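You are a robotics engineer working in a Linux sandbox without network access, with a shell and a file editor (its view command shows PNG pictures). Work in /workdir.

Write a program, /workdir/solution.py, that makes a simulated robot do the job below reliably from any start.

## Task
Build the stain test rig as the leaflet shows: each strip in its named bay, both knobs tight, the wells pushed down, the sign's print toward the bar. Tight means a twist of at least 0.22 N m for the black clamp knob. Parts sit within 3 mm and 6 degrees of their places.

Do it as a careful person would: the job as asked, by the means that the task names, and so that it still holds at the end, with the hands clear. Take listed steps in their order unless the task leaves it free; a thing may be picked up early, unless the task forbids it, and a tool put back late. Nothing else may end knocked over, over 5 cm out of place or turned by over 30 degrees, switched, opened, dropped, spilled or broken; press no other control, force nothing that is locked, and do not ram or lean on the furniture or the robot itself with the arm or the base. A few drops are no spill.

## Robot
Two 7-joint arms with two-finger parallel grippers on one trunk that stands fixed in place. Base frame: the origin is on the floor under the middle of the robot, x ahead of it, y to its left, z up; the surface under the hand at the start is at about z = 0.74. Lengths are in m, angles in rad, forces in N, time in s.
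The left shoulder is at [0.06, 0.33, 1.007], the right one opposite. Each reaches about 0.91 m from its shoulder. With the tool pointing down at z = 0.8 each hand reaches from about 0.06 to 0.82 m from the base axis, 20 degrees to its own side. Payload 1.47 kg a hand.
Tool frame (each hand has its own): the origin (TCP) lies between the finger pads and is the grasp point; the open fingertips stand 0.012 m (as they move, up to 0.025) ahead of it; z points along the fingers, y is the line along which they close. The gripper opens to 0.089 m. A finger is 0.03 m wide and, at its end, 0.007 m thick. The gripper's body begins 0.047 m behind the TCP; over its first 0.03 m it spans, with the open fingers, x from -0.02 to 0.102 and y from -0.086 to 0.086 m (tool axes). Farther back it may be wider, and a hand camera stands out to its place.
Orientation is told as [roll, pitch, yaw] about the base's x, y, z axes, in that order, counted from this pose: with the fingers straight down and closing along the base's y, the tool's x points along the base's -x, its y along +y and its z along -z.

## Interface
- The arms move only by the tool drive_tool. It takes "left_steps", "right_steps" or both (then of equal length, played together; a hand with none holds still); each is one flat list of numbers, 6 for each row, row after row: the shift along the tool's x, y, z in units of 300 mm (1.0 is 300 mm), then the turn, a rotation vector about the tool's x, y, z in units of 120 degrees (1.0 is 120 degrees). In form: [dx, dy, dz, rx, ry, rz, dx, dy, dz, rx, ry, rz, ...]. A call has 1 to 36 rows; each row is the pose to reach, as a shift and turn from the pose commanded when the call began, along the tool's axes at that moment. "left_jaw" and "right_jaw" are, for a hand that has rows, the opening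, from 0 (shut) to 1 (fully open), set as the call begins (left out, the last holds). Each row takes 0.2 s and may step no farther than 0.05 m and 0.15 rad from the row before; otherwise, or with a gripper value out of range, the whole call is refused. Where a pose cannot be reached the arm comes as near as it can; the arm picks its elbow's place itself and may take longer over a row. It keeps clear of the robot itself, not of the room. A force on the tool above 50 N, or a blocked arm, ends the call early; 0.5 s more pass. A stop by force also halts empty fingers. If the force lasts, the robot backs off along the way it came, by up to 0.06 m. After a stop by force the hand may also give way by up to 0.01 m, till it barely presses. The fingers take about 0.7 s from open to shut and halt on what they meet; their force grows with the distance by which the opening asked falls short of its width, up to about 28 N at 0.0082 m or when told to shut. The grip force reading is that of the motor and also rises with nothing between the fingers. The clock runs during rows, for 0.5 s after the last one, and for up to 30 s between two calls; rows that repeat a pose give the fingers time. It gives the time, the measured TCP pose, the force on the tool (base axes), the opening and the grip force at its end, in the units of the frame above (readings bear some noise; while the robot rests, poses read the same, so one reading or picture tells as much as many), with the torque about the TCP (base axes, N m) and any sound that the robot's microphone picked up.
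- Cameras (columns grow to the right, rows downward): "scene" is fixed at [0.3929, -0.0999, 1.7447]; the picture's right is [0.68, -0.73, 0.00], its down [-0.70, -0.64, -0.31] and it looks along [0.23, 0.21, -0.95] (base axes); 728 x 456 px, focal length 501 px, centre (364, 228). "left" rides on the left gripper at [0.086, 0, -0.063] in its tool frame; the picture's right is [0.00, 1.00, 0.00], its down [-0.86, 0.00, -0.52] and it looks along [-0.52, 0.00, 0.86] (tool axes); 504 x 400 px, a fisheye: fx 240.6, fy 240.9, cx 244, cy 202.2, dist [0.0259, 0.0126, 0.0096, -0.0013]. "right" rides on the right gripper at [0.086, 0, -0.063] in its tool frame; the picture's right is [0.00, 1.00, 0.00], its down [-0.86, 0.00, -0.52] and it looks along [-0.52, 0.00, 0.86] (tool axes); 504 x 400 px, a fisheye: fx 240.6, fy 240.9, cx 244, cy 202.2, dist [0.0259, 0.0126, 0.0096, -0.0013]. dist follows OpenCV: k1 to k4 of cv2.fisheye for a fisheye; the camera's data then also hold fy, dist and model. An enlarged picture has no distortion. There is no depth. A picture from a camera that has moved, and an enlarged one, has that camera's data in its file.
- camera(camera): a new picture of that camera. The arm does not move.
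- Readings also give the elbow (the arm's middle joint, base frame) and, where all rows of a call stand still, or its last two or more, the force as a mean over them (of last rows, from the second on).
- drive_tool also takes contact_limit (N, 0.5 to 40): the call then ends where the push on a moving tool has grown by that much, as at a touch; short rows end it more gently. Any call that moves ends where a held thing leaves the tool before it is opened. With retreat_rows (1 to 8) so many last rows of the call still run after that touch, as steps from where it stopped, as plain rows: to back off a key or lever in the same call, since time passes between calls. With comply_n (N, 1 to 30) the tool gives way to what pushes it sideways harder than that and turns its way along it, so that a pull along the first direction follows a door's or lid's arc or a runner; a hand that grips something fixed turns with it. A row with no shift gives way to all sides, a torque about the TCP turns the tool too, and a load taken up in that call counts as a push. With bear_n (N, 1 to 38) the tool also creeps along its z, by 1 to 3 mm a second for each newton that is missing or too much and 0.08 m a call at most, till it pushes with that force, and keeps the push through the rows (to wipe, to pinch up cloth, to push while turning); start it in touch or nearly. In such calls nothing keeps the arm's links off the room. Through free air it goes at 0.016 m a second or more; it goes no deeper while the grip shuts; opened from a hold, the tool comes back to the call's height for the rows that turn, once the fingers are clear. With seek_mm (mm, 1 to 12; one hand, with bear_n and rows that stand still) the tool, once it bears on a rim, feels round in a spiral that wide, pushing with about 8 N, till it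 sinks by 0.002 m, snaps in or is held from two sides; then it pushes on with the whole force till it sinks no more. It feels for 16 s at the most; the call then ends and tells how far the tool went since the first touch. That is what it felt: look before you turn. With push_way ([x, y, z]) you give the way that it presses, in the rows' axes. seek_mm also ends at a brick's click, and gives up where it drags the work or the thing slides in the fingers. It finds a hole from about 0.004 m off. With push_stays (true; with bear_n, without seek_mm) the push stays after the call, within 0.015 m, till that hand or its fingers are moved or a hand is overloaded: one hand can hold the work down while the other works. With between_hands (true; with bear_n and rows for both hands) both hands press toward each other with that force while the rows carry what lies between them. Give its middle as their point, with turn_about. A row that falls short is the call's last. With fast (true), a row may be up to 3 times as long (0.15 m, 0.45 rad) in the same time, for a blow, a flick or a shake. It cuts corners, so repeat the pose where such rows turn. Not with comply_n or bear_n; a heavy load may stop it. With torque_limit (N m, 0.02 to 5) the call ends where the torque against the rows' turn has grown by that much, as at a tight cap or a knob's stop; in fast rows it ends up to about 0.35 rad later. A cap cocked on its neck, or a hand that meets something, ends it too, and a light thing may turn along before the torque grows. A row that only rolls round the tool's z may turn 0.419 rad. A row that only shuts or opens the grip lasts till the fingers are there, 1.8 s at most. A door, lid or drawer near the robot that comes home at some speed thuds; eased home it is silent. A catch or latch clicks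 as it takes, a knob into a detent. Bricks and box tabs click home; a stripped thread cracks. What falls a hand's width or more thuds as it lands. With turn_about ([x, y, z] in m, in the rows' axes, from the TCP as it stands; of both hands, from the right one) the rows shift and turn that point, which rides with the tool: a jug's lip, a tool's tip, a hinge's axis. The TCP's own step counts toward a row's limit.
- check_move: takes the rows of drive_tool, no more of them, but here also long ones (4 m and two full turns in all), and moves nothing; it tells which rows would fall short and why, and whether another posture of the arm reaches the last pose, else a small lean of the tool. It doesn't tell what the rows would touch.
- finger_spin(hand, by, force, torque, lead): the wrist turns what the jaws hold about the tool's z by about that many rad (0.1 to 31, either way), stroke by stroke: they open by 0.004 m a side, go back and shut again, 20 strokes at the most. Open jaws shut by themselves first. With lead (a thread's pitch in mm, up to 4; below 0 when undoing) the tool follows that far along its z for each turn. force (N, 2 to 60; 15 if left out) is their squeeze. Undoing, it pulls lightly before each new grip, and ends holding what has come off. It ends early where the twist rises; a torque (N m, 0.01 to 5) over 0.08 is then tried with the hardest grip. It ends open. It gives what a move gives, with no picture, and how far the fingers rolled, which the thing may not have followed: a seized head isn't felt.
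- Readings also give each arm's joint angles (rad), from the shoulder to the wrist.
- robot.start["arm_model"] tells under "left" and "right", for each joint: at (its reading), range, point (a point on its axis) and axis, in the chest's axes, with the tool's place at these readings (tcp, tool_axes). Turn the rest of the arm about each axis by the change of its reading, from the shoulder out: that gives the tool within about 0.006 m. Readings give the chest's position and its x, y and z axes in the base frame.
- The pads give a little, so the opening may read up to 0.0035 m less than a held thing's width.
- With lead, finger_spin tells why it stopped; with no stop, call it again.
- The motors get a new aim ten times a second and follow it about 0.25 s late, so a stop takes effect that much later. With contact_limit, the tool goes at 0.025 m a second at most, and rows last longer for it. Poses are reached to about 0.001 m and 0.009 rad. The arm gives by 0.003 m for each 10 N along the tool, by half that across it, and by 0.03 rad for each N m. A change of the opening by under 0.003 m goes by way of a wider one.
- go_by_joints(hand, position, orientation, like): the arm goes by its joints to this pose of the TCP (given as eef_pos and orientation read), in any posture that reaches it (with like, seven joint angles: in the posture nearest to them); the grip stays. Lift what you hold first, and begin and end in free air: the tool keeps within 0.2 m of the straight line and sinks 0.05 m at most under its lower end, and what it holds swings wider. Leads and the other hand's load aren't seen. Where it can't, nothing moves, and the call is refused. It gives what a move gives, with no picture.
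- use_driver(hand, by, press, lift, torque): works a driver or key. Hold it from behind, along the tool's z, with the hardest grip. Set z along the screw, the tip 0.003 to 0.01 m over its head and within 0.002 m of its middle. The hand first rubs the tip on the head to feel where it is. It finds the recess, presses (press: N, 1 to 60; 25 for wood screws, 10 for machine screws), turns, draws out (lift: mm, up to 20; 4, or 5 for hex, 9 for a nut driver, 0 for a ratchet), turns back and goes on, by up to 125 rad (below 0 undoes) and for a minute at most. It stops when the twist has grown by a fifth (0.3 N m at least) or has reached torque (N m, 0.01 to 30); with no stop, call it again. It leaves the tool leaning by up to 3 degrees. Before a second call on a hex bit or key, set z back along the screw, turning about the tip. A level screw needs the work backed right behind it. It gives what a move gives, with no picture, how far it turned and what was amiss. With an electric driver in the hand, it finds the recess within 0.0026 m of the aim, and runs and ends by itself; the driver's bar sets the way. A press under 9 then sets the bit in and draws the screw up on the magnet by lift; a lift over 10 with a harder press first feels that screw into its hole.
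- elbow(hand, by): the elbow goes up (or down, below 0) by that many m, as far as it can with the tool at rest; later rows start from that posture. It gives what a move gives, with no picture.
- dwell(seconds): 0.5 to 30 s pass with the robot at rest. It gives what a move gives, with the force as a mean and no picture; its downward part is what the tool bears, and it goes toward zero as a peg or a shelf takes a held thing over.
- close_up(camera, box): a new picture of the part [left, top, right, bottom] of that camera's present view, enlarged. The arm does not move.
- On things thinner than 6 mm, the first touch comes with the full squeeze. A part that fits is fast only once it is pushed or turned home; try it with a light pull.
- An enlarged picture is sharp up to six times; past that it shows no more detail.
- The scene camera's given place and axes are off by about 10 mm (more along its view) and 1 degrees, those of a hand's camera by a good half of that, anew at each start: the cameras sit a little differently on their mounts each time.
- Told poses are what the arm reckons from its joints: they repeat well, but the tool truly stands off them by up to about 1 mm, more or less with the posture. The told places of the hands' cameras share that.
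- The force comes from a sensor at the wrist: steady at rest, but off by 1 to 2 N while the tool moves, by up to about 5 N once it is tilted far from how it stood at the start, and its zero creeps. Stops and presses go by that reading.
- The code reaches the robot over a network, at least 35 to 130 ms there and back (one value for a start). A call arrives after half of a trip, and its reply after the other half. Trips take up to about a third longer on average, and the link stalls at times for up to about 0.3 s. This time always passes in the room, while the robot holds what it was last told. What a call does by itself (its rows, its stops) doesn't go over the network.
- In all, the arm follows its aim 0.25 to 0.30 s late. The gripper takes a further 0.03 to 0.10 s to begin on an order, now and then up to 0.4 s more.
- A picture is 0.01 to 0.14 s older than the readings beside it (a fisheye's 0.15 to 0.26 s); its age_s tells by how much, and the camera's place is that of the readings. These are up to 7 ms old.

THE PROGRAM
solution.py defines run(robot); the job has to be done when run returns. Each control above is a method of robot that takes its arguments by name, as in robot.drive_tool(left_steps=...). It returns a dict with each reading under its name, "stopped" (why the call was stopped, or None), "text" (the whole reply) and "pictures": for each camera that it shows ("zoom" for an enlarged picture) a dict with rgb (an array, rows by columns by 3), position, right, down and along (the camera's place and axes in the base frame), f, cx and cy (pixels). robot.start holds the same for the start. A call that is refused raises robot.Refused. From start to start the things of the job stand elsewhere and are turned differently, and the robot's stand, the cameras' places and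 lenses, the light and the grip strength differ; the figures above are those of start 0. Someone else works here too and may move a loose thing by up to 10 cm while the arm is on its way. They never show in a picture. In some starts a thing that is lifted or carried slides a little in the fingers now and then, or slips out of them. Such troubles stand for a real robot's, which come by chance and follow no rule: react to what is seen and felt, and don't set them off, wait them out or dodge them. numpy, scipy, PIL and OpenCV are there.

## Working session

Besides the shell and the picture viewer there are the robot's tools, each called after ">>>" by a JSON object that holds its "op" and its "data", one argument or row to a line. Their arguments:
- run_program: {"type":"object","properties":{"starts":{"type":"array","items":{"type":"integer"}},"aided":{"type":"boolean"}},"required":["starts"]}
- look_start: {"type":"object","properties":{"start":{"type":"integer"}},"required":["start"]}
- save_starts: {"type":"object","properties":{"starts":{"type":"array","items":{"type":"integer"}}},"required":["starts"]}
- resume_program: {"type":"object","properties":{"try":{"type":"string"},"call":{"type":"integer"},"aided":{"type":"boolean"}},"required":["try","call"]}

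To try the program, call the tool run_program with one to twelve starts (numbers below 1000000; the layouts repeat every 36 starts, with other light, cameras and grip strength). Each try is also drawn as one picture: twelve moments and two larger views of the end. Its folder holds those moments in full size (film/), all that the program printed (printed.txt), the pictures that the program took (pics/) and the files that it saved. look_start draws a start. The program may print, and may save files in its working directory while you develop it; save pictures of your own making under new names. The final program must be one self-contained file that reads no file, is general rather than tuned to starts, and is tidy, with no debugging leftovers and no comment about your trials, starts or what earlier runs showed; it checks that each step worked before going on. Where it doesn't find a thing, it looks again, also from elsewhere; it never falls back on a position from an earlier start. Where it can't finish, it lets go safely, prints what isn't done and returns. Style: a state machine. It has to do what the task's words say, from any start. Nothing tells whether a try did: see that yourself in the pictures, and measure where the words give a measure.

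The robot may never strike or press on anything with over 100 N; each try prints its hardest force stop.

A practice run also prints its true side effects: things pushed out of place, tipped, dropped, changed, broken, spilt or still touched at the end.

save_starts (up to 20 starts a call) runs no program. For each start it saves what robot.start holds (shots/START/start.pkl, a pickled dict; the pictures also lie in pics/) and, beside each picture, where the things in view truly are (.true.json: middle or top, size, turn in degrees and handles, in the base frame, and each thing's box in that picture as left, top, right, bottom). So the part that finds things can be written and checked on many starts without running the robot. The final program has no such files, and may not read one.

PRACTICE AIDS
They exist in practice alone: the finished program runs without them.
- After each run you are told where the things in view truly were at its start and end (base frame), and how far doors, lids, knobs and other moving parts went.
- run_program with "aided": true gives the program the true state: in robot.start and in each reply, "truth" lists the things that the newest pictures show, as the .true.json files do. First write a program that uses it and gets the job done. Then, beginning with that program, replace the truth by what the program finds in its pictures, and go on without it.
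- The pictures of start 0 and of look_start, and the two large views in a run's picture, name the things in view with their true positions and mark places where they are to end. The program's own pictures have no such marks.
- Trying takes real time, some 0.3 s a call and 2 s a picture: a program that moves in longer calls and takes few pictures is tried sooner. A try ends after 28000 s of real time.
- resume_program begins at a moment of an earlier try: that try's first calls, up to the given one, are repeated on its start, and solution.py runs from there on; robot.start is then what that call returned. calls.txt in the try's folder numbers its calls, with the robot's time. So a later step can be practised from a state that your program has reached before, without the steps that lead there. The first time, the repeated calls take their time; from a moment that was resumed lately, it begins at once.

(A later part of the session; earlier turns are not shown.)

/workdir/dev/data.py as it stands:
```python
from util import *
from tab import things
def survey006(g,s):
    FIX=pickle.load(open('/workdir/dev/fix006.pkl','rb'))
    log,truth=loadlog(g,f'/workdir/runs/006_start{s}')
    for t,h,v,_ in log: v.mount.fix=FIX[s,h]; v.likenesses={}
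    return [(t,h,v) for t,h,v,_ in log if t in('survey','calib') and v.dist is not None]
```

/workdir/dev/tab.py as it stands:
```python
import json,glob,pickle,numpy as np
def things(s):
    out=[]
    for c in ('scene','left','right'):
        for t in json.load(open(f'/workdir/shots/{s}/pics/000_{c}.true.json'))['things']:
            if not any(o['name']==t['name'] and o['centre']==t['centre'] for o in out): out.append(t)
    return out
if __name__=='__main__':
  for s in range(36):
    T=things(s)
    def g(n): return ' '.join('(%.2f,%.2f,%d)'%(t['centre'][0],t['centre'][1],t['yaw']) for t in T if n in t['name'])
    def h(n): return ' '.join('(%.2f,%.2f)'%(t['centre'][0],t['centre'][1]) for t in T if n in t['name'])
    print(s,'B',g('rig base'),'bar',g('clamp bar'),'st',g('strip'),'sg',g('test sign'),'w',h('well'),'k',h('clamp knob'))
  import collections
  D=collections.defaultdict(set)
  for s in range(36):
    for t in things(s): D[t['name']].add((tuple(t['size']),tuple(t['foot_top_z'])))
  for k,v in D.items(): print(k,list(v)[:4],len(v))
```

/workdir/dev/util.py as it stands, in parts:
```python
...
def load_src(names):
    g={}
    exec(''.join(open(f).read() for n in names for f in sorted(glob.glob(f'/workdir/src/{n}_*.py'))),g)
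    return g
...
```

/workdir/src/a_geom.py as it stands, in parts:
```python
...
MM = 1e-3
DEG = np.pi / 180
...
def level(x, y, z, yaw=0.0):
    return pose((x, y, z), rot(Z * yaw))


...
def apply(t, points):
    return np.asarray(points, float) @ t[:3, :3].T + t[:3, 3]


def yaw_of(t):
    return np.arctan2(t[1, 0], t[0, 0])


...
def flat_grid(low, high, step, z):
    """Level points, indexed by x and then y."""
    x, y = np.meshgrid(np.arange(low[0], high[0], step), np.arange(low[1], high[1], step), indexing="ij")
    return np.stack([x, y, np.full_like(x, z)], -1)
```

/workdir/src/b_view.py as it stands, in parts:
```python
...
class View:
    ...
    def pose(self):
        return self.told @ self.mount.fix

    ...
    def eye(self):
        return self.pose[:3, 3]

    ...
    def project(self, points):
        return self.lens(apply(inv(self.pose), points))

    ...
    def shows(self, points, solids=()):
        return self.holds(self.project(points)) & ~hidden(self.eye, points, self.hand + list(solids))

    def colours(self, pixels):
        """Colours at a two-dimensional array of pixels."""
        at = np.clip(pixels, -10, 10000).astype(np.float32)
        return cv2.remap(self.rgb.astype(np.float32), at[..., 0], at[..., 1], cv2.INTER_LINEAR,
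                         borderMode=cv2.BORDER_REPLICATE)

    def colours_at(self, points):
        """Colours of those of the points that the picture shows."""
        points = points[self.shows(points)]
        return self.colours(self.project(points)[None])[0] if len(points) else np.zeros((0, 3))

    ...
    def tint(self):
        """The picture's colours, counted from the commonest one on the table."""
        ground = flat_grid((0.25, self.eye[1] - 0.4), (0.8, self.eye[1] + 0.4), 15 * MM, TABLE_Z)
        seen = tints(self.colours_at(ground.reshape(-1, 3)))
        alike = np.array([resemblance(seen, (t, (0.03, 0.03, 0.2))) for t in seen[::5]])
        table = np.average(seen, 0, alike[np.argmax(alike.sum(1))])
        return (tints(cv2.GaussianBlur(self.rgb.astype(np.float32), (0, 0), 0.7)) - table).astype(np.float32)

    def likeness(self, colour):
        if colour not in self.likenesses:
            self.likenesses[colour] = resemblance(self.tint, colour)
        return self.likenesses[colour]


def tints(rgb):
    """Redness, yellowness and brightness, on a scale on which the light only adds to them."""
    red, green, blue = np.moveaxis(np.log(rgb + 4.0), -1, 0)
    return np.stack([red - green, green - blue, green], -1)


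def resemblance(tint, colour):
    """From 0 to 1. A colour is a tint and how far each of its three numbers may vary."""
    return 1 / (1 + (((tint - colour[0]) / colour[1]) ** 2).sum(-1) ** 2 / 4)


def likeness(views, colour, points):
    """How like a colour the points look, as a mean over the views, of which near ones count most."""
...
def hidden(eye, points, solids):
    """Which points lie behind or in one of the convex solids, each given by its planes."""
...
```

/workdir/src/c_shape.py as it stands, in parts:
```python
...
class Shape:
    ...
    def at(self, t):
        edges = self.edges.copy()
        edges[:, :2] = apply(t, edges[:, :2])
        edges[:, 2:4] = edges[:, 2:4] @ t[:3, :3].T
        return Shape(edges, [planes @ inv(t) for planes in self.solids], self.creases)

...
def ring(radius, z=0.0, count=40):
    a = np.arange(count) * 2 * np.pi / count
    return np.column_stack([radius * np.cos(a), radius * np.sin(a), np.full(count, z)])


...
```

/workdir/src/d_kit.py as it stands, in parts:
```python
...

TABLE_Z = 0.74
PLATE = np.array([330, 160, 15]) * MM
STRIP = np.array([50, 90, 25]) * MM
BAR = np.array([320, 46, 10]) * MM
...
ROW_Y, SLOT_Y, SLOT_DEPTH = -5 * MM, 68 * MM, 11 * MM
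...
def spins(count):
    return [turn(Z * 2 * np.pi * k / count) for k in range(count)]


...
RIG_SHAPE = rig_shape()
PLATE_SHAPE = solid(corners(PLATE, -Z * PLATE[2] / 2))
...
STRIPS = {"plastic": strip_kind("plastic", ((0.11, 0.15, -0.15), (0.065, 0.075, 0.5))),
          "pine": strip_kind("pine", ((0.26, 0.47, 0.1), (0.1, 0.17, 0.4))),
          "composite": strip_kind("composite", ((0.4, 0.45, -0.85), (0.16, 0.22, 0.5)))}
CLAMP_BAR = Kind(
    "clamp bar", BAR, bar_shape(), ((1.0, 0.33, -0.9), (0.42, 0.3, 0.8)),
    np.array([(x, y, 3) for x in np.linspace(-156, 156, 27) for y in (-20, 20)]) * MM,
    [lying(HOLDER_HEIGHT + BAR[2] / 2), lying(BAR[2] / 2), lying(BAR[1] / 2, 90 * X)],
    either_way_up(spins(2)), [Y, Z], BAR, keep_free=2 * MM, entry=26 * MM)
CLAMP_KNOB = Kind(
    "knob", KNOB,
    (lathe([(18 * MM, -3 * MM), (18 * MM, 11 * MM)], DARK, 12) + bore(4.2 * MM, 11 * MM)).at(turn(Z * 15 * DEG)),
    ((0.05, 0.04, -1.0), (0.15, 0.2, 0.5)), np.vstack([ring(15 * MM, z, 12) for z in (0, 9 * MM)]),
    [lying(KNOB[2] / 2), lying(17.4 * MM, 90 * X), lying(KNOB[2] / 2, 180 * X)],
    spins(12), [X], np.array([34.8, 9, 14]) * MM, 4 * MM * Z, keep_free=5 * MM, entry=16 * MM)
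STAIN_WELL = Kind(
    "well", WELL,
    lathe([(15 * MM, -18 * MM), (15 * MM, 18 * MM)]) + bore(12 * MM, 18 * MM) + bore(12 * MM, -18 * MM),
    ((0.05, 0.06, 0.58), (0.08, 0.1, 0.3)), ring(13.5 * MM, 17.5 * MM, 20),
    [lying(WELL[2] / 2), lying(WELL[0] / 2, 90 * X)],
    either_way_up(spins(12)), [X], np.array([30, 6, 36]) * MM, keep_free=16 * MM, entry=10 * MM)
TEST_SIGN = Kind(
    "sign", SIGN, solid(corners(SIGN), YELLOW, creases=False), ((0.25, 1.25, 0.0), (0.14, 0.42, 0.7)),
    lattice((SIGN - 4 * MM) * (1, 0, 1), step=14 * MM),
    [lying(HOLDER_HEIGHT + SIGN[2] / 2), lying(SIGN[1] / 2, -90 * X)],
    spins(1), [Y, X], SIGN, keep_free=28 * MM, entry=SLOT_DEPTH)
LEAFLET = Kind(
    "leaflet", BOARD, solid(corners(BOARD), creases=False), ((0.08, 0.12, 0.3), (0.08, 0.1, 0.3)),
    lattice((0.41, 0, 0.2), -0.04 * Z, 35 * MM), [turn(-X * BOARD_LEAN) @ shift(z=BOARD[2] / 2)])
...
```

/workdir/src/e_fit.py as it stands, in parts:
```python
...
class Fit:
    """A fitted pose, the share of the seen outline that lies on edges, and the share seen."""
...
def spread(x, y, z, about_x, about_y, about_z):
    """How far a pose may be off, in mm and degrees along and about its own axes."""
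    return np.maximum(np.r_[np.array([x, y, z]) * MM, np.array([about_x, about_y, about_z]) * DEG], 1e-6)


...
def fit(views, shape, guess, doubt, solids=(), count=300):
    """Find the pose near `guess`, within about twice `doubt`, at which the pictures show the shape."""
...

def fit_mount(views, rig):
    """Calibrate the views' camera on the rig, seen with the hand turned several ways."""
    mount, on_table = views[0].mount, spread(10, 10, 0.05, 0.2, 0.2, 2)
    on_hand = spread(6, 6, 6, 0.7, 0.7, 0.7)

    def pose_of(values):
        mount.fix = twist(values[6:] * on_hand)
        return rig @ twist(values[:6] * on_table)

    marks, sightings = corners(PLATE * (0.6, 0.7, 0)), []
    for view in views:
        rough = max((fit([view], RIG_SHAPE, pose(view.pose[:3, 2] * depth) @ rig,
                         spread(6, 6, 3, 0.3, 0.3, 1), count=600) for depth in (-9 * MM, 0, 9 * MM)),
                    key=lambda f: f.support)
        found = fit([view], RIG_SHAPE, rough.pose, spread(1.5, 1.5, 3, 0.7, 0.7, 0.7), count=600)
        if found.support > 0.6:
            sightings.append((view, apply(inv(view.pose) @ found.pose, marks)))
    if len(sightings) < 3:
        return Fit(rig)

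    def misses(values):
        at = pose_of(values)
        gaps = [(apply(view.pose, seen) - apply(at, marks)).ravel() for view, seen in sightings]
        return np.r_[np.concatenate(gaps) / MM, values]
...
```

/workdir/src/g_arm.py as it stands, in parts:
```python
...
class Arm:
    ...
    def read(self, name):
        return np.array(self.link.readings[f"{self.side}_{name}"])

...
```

View /workdir/view/c1.png

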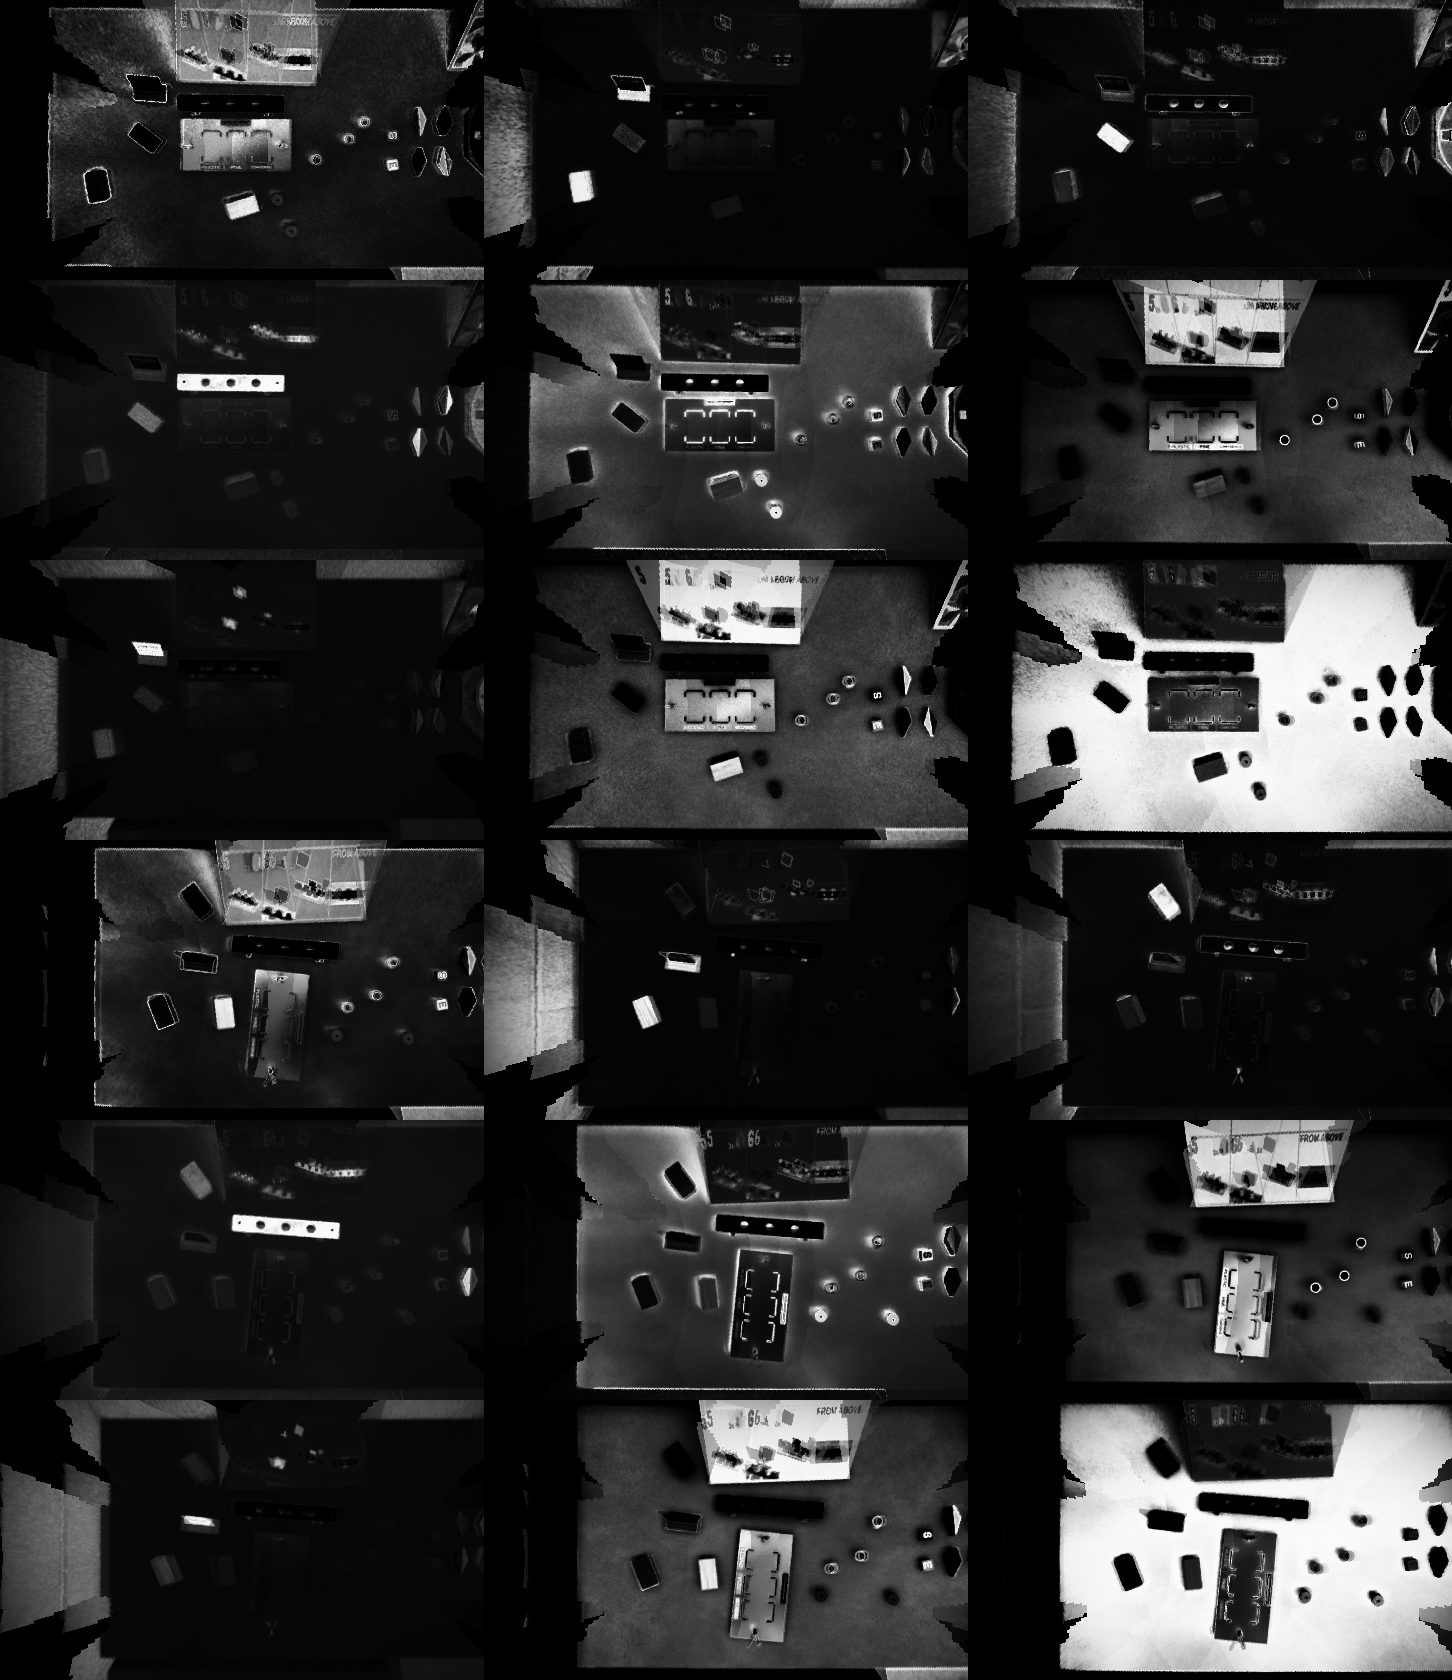

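```bash
cd /workdir && python - <<'E'
s=open('src/b_view.py').read()
a=s.index('''        """The picture's colours, counted'''); b=s.index("    def likeness(self")
s=s[:a]+'''        """The picture's colours, counted from the table's, which shades off slowly from its commonest."""
        ground = flat_grid((0.25, self.eye[1] - 0.4), (0.8, self.eye[1] + 0.4), 15 * MM, TABLE_Z)
        seen = tints(self.colours_at(ground.reshape(-1, 3)))
        alike = np.array([resemblance(seen, (t, (0.03, 0.03, 0.2))) for t in seen[::5]])
        common = np.average(seen, 0, alike[np.argmax(alike.sum(1))])
        tint = (tints(cv2.GaussianBlur(self.rgb.astype(np.float32), (0, 0), 0.7)) - common).astype(np.float32)
        small = cv2.resize(tint, None, fx=0.25, fy=0.25, interpolation=cv2.INTER_AREA)
        shade = np.zeros_like(small)
        for _ in range(12):
            weight = resemblance(small, (shade, (0.025, 0.03, 0.12)))[..., None] ** 2
            shade = (ndimage.gaussian_filter(weight * small, (5, 5, 0))
                     / (ndimage.gaussian_filter(weight, (5, 5, 0)) + 0.02))
            shade = np.minimum(shade, (0.2, 0.25, 0.2))
        return tint - cv2.resize(shade.astype(np.float32), self.size.tolist())

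'''+s[b:]
open('src/b_view.py','w').write(s)
s=open('src/d_kit.py').read()
s=s.replace("((0.05, 0.04, -1.0), (0.15, 0.2, 0.5))","((0.05, 0.04, -0.95), (0.15, 0.2, 0.43))")
s=s.replace("TABLE_Z = 0.74\n","TABLE_Z = 0.74\nWORK_LOW, WORK_HIGH = (0.15, -0.8), (1.05, 0.8)     # corners of the area in which parts are sought\n")
open('src/d_kit.py','w').write(s)
E
cat > src/f_find.py <<'E'
# ------------------------------------------------------------------ finding things

CELL = 4 * MM


def nearest(views, place, count):
    """The views that show a place from closest by."""
    showing = [view for view in views if view.shows(np.array([place]))[0]]
    return sorted(showing, key=lambda view: np.linalg.norm(view.eye - place))[:count]


def find_rig(views):
    """The rig, by the pattern of its dark fences and slot."""
    step, best = 2.5 * MM, Fit(pose())
    ground = flat_grid(WORK_LOW, WORK_HIGH, step, TABLE_Z + PLATE[2] + 3 * MM)
    window = flat_grid((-0.125, -0.125), (0.126, 0.126), step, 2 * MM)
    drawn = cv2.GaussianBlur(hidden(100 * Z, window, RIG_SHAPE.solids).astype(np.float32), (0, 0), 1.2)
    drawn -= cv2.GaussianBlur(drawn, (0, 0), 5)
    middle = (len(drawn) - 1) / 2
    for view in views:
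        light = tints(view.colours(view.project(ground)))[..., 2]
        dark = np.minimum(cv2.morphologyEx(light, cv2.MORPH_BLACKHAT, np.ones((11, 11))), 0.8)
        matches = []
        for yaw in range(0, 360, 4):
            turned = cv2.warpAffine(drawn, cv2.getRotationMatrix2D((middle, middle), yaw, 1), drawn.shape)
            _, score, _, (j, i) = cv2.minMaxLoc(cv2.filter2D(dark, -1, turned))
            matches.append((score, *ground[i, j, :2], TABLE_Z + PLATE[2], yaw * DEG))
        guess = level(*max(matches)[1:])
        for start in (guess, guess @ level(0, 2 * ROW_Y, 0, np.pi)):
            best = max(best, sight_rig(view, start), key=lambda f: f.support * min(f.seen, 0.7))
    return best


def likely_places(views, kind, ground, allowed, count):
    """Places at which a patch of the kind's colour stands out."""
    height = apply(kind.rests[0], kind.marks)[:, 2].mean()
    like = likeness(views, kind.colour, ground + Z * height)
    width = np.median(kind.size) / CELL
    blob = ndimage.gaussian_filter(like, 0.3 * width) - ndimage.gaussian_filter(like * allowed, width)
    peaks = (blob == ndimage.maximum_filter(blob * allowed, int(width))) & allowed & (blob > 0.02)
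    return ground[peaks][np.argsort(-blob[peaks])[:count]]


def cover(views, kind, start, places, turns):
    """The pose near `start`, spread so along and about the room's axes, that lies most on its colour."""
    dice, scale = np.random.default_rng(0), np.r_[places, turns]
    best = np.zeros((1, 6))
    for width, count in ((1.0, 900), (0.3, 300), (0.12, 300), (0.04, 200)):
        tries = np.vstack([best, best[dice.integers(len(best), size=count)]
                           + dice.normal(0, width, (count, 6)) * scale])
        axes = Rotation.from_euler("xyz", tries[:, 3:]).as_matrix() @ start[:3, :3]
        points = kind.marks @ axes.transpose(0, 2, 1) + (start[:3, 3] + tries[:, :3])[:, None]
        order = np.argsort(-likeness(views, kind.colour, points).mean(1))
        best = tries[order[:8]]
        scale[5] = min(scale[5], 0.6)
    return pose(start[:3, 3] + best[0, :3], axes[order[0]])


def resting_doubt(at, across, up, tip, yaw):
    """The spread of a pose of which one axis stands upright."""
    upright = np.abs(at[2, :3]) == np.abs(at[2, :3]).max()
    return spread(*np.where(upright, up, across), *np.where(upright, yaw, tip))


def merit(views, kind, found):
    """How well a fitted pose agrees with the pictures' edges and colours, from 0 to 1."""
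    colour = likeness(views, kind.colour, apply(found.pose, kind.marks)).mean()
    return found.support * min(1.0, colour / 0.7) * min(1.0, found.seen / 0.4)


def identify(views, kind, place, rests, solids):
    """The best pose for a part of this kind that rests on the place, with its merit."""
    views, options = nearest(views, place + 0.02 * Z, 3), [(0.0, None)]
    for rest in rests if views else ():
        reach = kind.size.max() / 4
        guess = cover(views, kind, pose(place) @ rest, (reach, reach, 0), (0, 0, 3))
        doubt = resting_doubt(guess, 3, 0.7, 0.5, 0.3 / kind.size.max())
        found = fit(views, kind.shape, guess, doubt, solids, 160)
        options.append((merit(views, kind, found), found.pose))
    return max(options, key=lambda option: option[0])


def find_leaflet(views):
    starts = (level(0.8, y, TABLE_Z, -np.pi / 2) @ LEAFLET.rests[0] for y in (-0.2, 0, 0.2))
    guesses = (cover(views, LEAFLET, start, (0.03, 0.08, 0), (0, 0, 0.08)) for start in starts)
    return max((fit(views, LEAFLET.shape, guess, spread(8, 8, 3, 0.5, 0.7, 2)) for guess in guesses),
               key=lambda found: found.support)


def find_wall(views):
    """Where the table ends on the left."""
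    ground = flat_grid((0.35, 0.3), (0.8, 1.0), CELL, TABLE_Z)
    table = np.quantile(likeness(views, ((0, 0, 0), (0.15, 0.2, 1.0)), ground), 0.8, axis=0)
    return ground[0, np.argmax(np.r_[table[:-1], 0] < 0.5), 1]


E
python - <<'E'
s=open('/workdir/src/e_fit.py').read()
a=s.index("        rough = max(("); b=s.index("        if found.support > 0.6")
s=s[:a]+"        found = sight_rig(view, rig)\n"+s[b:]
s=s.replace("def fit_mount(",'''def sight_rig(view, guess):
    """The rig as a camera sees it that is not yet calibrated."""
    starts = (pose(view.pose[:3, 2] * depth) @ guess for depth in (-9 * MM, 0, 9 * MM))
    rough = max((fit([view], RIG_SHAPE, start, spread(6, 6, 3, 0.3, 0.3, 1.5)) for start in starts),
                key=lambda found: found.support)
    return fit([view], RIG_SHAPE, rough.pose, spread(1.5, 1.5, 3, 0.7, 0.7, 0.7), count=600)


def fit_mount(''')
open('/workdir/src/e_fit.py','w').write(s)
E
cat > dev/m10.py <<'E'
from data import *
import time
g=load_src('abcdef'); globals().update({k:v for k,v in g.items() if not k.startswith('__')})
for s in map(int,sys.argv[1:]):
    D=survey006(g,s); T=things(s); vs=[v for t,h,v in D if t=='survey']
    t=time.time(); f=find_rig(vs); print('rig',f.support,f.pose[:3,3],yaw_of(f.pose)/DEG,[(x['centre'],x['yaw']) for x in T if 'rig b' in x['name']],round(time.time()-t,1)); rig=f.pose
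    t=time.time(); b=find_leaflet(vs); print('board',b.support,apply(b.pose,(0,0,-.145)),yaw_of(b.pose)/DEG,round(time.time()-t,1),'wall',find_wall(vs),[x['centre'][1]+1.08 for x in T if 'east l' in x['name']])
    G=flat_grid(WORK_LOW,WORK_HIGH,CELL,TABLE_Z)
    solids=PLATE_SHAPE.at(rig).solids+LEAFLET.shape.at(b.pose).solids
    allowed=~hidden(np.array([.5,0,50]),G,solids)&(G[...,1]<find_wall(vs))
    for k,n in ((CLAMP_BAR,'clamp bar'),(TEST_SIGN,'test sign'),(STRIPS['plastic'],'plastic'),(STRIPS['pine'],'pine test'),(STRIPS['composite'],'composite'),(CLAMP_KNOB,'knob'),(STAIN_WELL,'well')):
        t=time.time(); o=[]
        for p in likely_places(vs,k,G,allowed,8 if k.size.max()<.04 else 3):
            m,P=identify(vs,k,p,k.rests[:1],solids)
            if P is None: continue
            d=min([np.linalg.norm(P[:3,3]-x['centre']) for x in T if n in x['name']]+[9])
            o.append('%.2f%s'%(m,'(%.1f)'%(d*1e3) if d<.03 else ''))
        print('  ',n,*o,' t',round(time.time()-t,1))
E
python dev/m10.py 0 1 > /tmp/a.txt 2>&1 & python dev/m10.py 3 15; wait; cat /tmp/a.txt
```

```text
rig 0.9243697478991597 [ 0.4789 -0.0829  0.7544] 174.74142438838174 [([0.48, -0.082, 0.773], 174.0)] 5.2
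board 0.6666666666666666 [ 0.8075 -0.1351  0.7413] -87.3971228193378 1.1 wall 0.48800000000000016 [0.5000000000000001]
   clamp bar 0.86(0.6) 0.66(0.3) 0.71(0.6)  t 0.6
   test sign 0.93(3.1) 0.03 0.09  t 0.5
   plastic 0.66(1.3) 0.47 0.31  t 0.5
   pine test 0.85(2.5) 0.12 0.26  t 0.4
   composite 0.81(2.9) 0.12 0.12  t 0.7
   knob 0.93(0.7) 0.95(1.1) 0.05 0.34 0.23 0.09 0.09 0.20  t 1.0
   well 0.25 0.26 0.21 0.21 0.10 0.14 0.12  t 1.0
rig 0.9158249158249159 [ 0.5087 -0.1294  0.7551] -179.22341765818769 [([0.512, -0.129, 0.773], -180.0)] 5.6
board 0.67 [ 0.8422 -0.0988  0.7351] -95.26749961462353 1.0 wall 0.49200000000000016 [0.5000000000000001]
   clamp bar 0.83(3.5) 0.92(2.4) 0.83(3.2)  t 0.3
   test sign 0.81(1.3) 0.01  t 0.2
   plastic 0.79(3.0) 0.40 0.26  t 0.4
   pine test 0.86(3.3) 0.43 0.10  t 0.3
   composite 0.84(3.1) 0.13 0.11  t 0.5
   knob 0.72(1.8) 0.66(1.7) 0.08 0.09 0.29 0.14 0.26 0.31  t 0.9
   well 0.31 0.24 0.31 0.38 0.37 0.23  t 0.8
rig 0.918859649122807 [0.5629 0.1256 0.7552] -80.0960529725063 [([0.563, 0.126, 0.773], -80.0)] 6.9
board 0.7842639593908629 [0.8478 0.0587 0.7352] -89.70182218025943 1.1 wall 0.6880000000000004 [0.7000000000000001]
   clamp bar 0.69(0.9) 0.76(0.9) 0.54(10.4)  t 0.5
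   test sign 0.78(4.8) 0.11 0.11  t 0.5
   plastic 0.93(1.9) 0.54 0.53  t 0.5
   pine test 0.99(2.8) 0.33 0.29  t 0.5
   composite 0.96(2.0) 0.24 0.31  t 0.4
   knob 0.46 0.30 0.88(0.6) 0.32 0.92(0.2) 0.32 0.08 0.35  t 0.7
   well 0.27 0.23 0.17 0.22 0.23 0.23  t 0.4
rig 0.9312080536912751 [0.6042 0.0422 0.7548] -90.30696779194626 [([0.604, 0.043, 0.773], -90.0)] 6.1
board 0.7632850241545893 [0.8042 0.0192 0.7411] -91.57619283803069 1.2 wall 0.6400000000000003 [0.6500000000000001]
   clamp bar 0.80(1.5) 0.86(1.8) 0.81(1.4)  t 0.5
   test sign 0.71(2.6) 0.13 0.12  t 0.5
   plastic 0.76(1.1) 0.50 0.31  t 0.5
   pine test 0.90(3.1) 0.38 0.29  t 0.4
   composite 0.93(2.4) 0.38 0.31  t 0.2
   knob 0.38 0.80(1.0) 0.95(1.8) 0.23 0.18 0.14 0.22 0.25  t 0.5
   well 0.26 0.40 0.32 0.31 0.22 0.31  t 0.4
```

```bash
cd /workdir && python - <<'E'
s=open('src/f_find.py').read()
a=s.index("def likely_places"); b=s.index("def cover")
s=s[:a]+'''def likely_places(views, kind, rest, ground, allowed, count):
    """Places on the ground above which a patch of the kind's colour and size stands out."""
    marks = np.vstack([apply(spin @ rest, kind.marks) for spin in spins(48)])
    edges = (np.arange(-14, 16) - 0.5) * CELL
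    patch = np.histogram2d(marks[:, 0], marks[:, 1], (edges, edges))[0]
    like = likeness(views, kind.colour, ground + Z * marks[:, 2].mean())
    width = np.median(kind.size) / CELL
    blob = (cv2.filter2D(like, -1, patch / patch.sum()) - ndimage.gaussian_filter(like, width)) * allowed
    peaks = (blob == ndimage.maximum_filter(blob, int(1.5 * width))) & (blob > 0.04)
    return ground[peaks][np.argsort(-blob[peaks])[:count]]


'''+s[b:]
s=s.replace("CELL = 4 * MM","CELL = 3 * MM")
s=s.replace('''    colour = likeness(views, kind.colour, apply(found.pose, kind.marks)).mean()
    return found.support * min(1.0, colour / 0.7) * min(1.0, found.seen / 0.4)''','''    around = found.pose[:3, 3] + ring(kind.size.max() / 2 + 0.025)
    contrast = (likeness(views, kind.colour, apply(found.pose, kind.marks)).mean()
                - np.quantile(likeness(views, kind.colour, around), 0.4))
    return found.support * np.clip(contrast / 0.6, 0, 1) * min(1.0, found.seen / 0.4)''')
open('src/f_find.py','w').write(s)
s=open('src/d_kit.py').read()
s=s.replace("""    np.array([(x, y, 3) for x in np.linspace(-156, 156, 27) for y in (-20, 20)]) * MM,""","""    np.array([(side * x, y, 3) for side in (-1, 1) for x in (21, 55, 97, 125, 150, 157)
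              for y in (-20, -5, 5, 20)]) * MM,""")
open('src/d_kit.py','w').write(s)
E
sed -i 's/likely_places(vs,k,G/likely_places(vs,k,k.rests[0],G/; s/t=time.time(); f=find_rig(vs);/t=time.time(); f=find_rig(vs[2:4]);/' dev/m10.py; sed -i "s/if d<.03 else ''/if d<.03 else str(P[:2,3].round(2)) if m>.35 else ''/" dev/m10.py
python dev/m10.py 0 1 > /tmp/a.txt 2>&1 & python dev/m10.py 3 15 | grep '^ '; wait; grep '^ ' /tmp/a.txt
```

```text
   clamp bar 0.67(0.4) 0.85(0.7) 0.87(0.6)  t 0.5
   test sign 0.93(3.1) 0.04 0.10  t 0.5
   plastic 0.65(1.2) 0.15 0.22  t 0.5
   pine test 0.85(2.5) 0.35[0.68 0.15] 0.16  t 0.6
   composite 0.81(2.9) 0.11  t 0.7
   knob 0.95(0.6) 0.96(1.1) 0.43[ 0.63 -0.58] 0.19 0.05 0.10 0.27 0.24  t 1.5
   well 0.74(1.0) 0.74(1.0) 0.24 0.68(0.8) 0.24 0.29 0.24  t 1.3
   clamp bar 0.93(2.3) 0.80(3.5) 0.92(2.4)  t 0.5
   test sign 0.81(1.3) 0.21  t 0.4
   plastic 0.78(3.0) 0.17 0.31  t 0.7
   pine test 0.86(3.3) 0.48[0.76 0.2 ] 0.14  t 0.6
   composite 0.86(3.1) 0.08 0.09  t 0.8
   knob 0.72(1.9) 0.40[ 0.64 -0.58] 0.68(1.5) 0.09 0.12 0.18 0.26 0.14  t 1.2
   well 0.67(3.5) 0.76(4.4) 0.63(2.0) 0.30 0.37[0.86 0.09] 0.31 0.27 0.17  t 0.6
   clamp bar 0.68(1.0) 0.76(0.9) 0.69(0.9)  t 0.4
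   test sign 0.79(4.7) 0.02 0.09  t 0.4
   plastic 0.93(1.7) 0.32 0.31  t 0.6
   pine test 0.99(2.8) 0.39[0.69 0.38] 0.32  t 0.6
   composite 0.95(2.0) 0.29 0.33  t 0.6
   knob 0.90(0.6) 0.52[ 0.63 -0.38] 0.91(0.2) 0.33 0.10 0.29 0.14 0.07  t 1.1
   well 0.91(0.2) 0.34 0.80(0.8) 0.72(0.3) 0.23 0.35[0.86 0.25] 0.24 0.29  t 1.0
   clamp bar 0.81(1.3) 0.85(1.7) 0.81(1.3)  t 0.5
   test sign 0.71(2.6) 0.02 0.04  t 0.3
   plastic 0.76(1.1) 0.31 0.26  t 0.5
   pine test 0.90(3.1) 0.43[0.77 0.3 ] 0.33  t 0.4
   composite 0.93(2.4) 0.35 0.26  t 0.5
   knob 0.77(0.9) 0.93(1.8) 0.51[ 0.63 -0.43] 0.50[0.67 0.01] 0.21 0.10 0.07 0.15  t 1.1
   well 0.84(1.0) 0.77(1.0) 0.83(1.0) 0.41[ 0.8  -0.17] 0.43[0.81 0.2 ] 0.31 0.30 0.30  t 1.1
```

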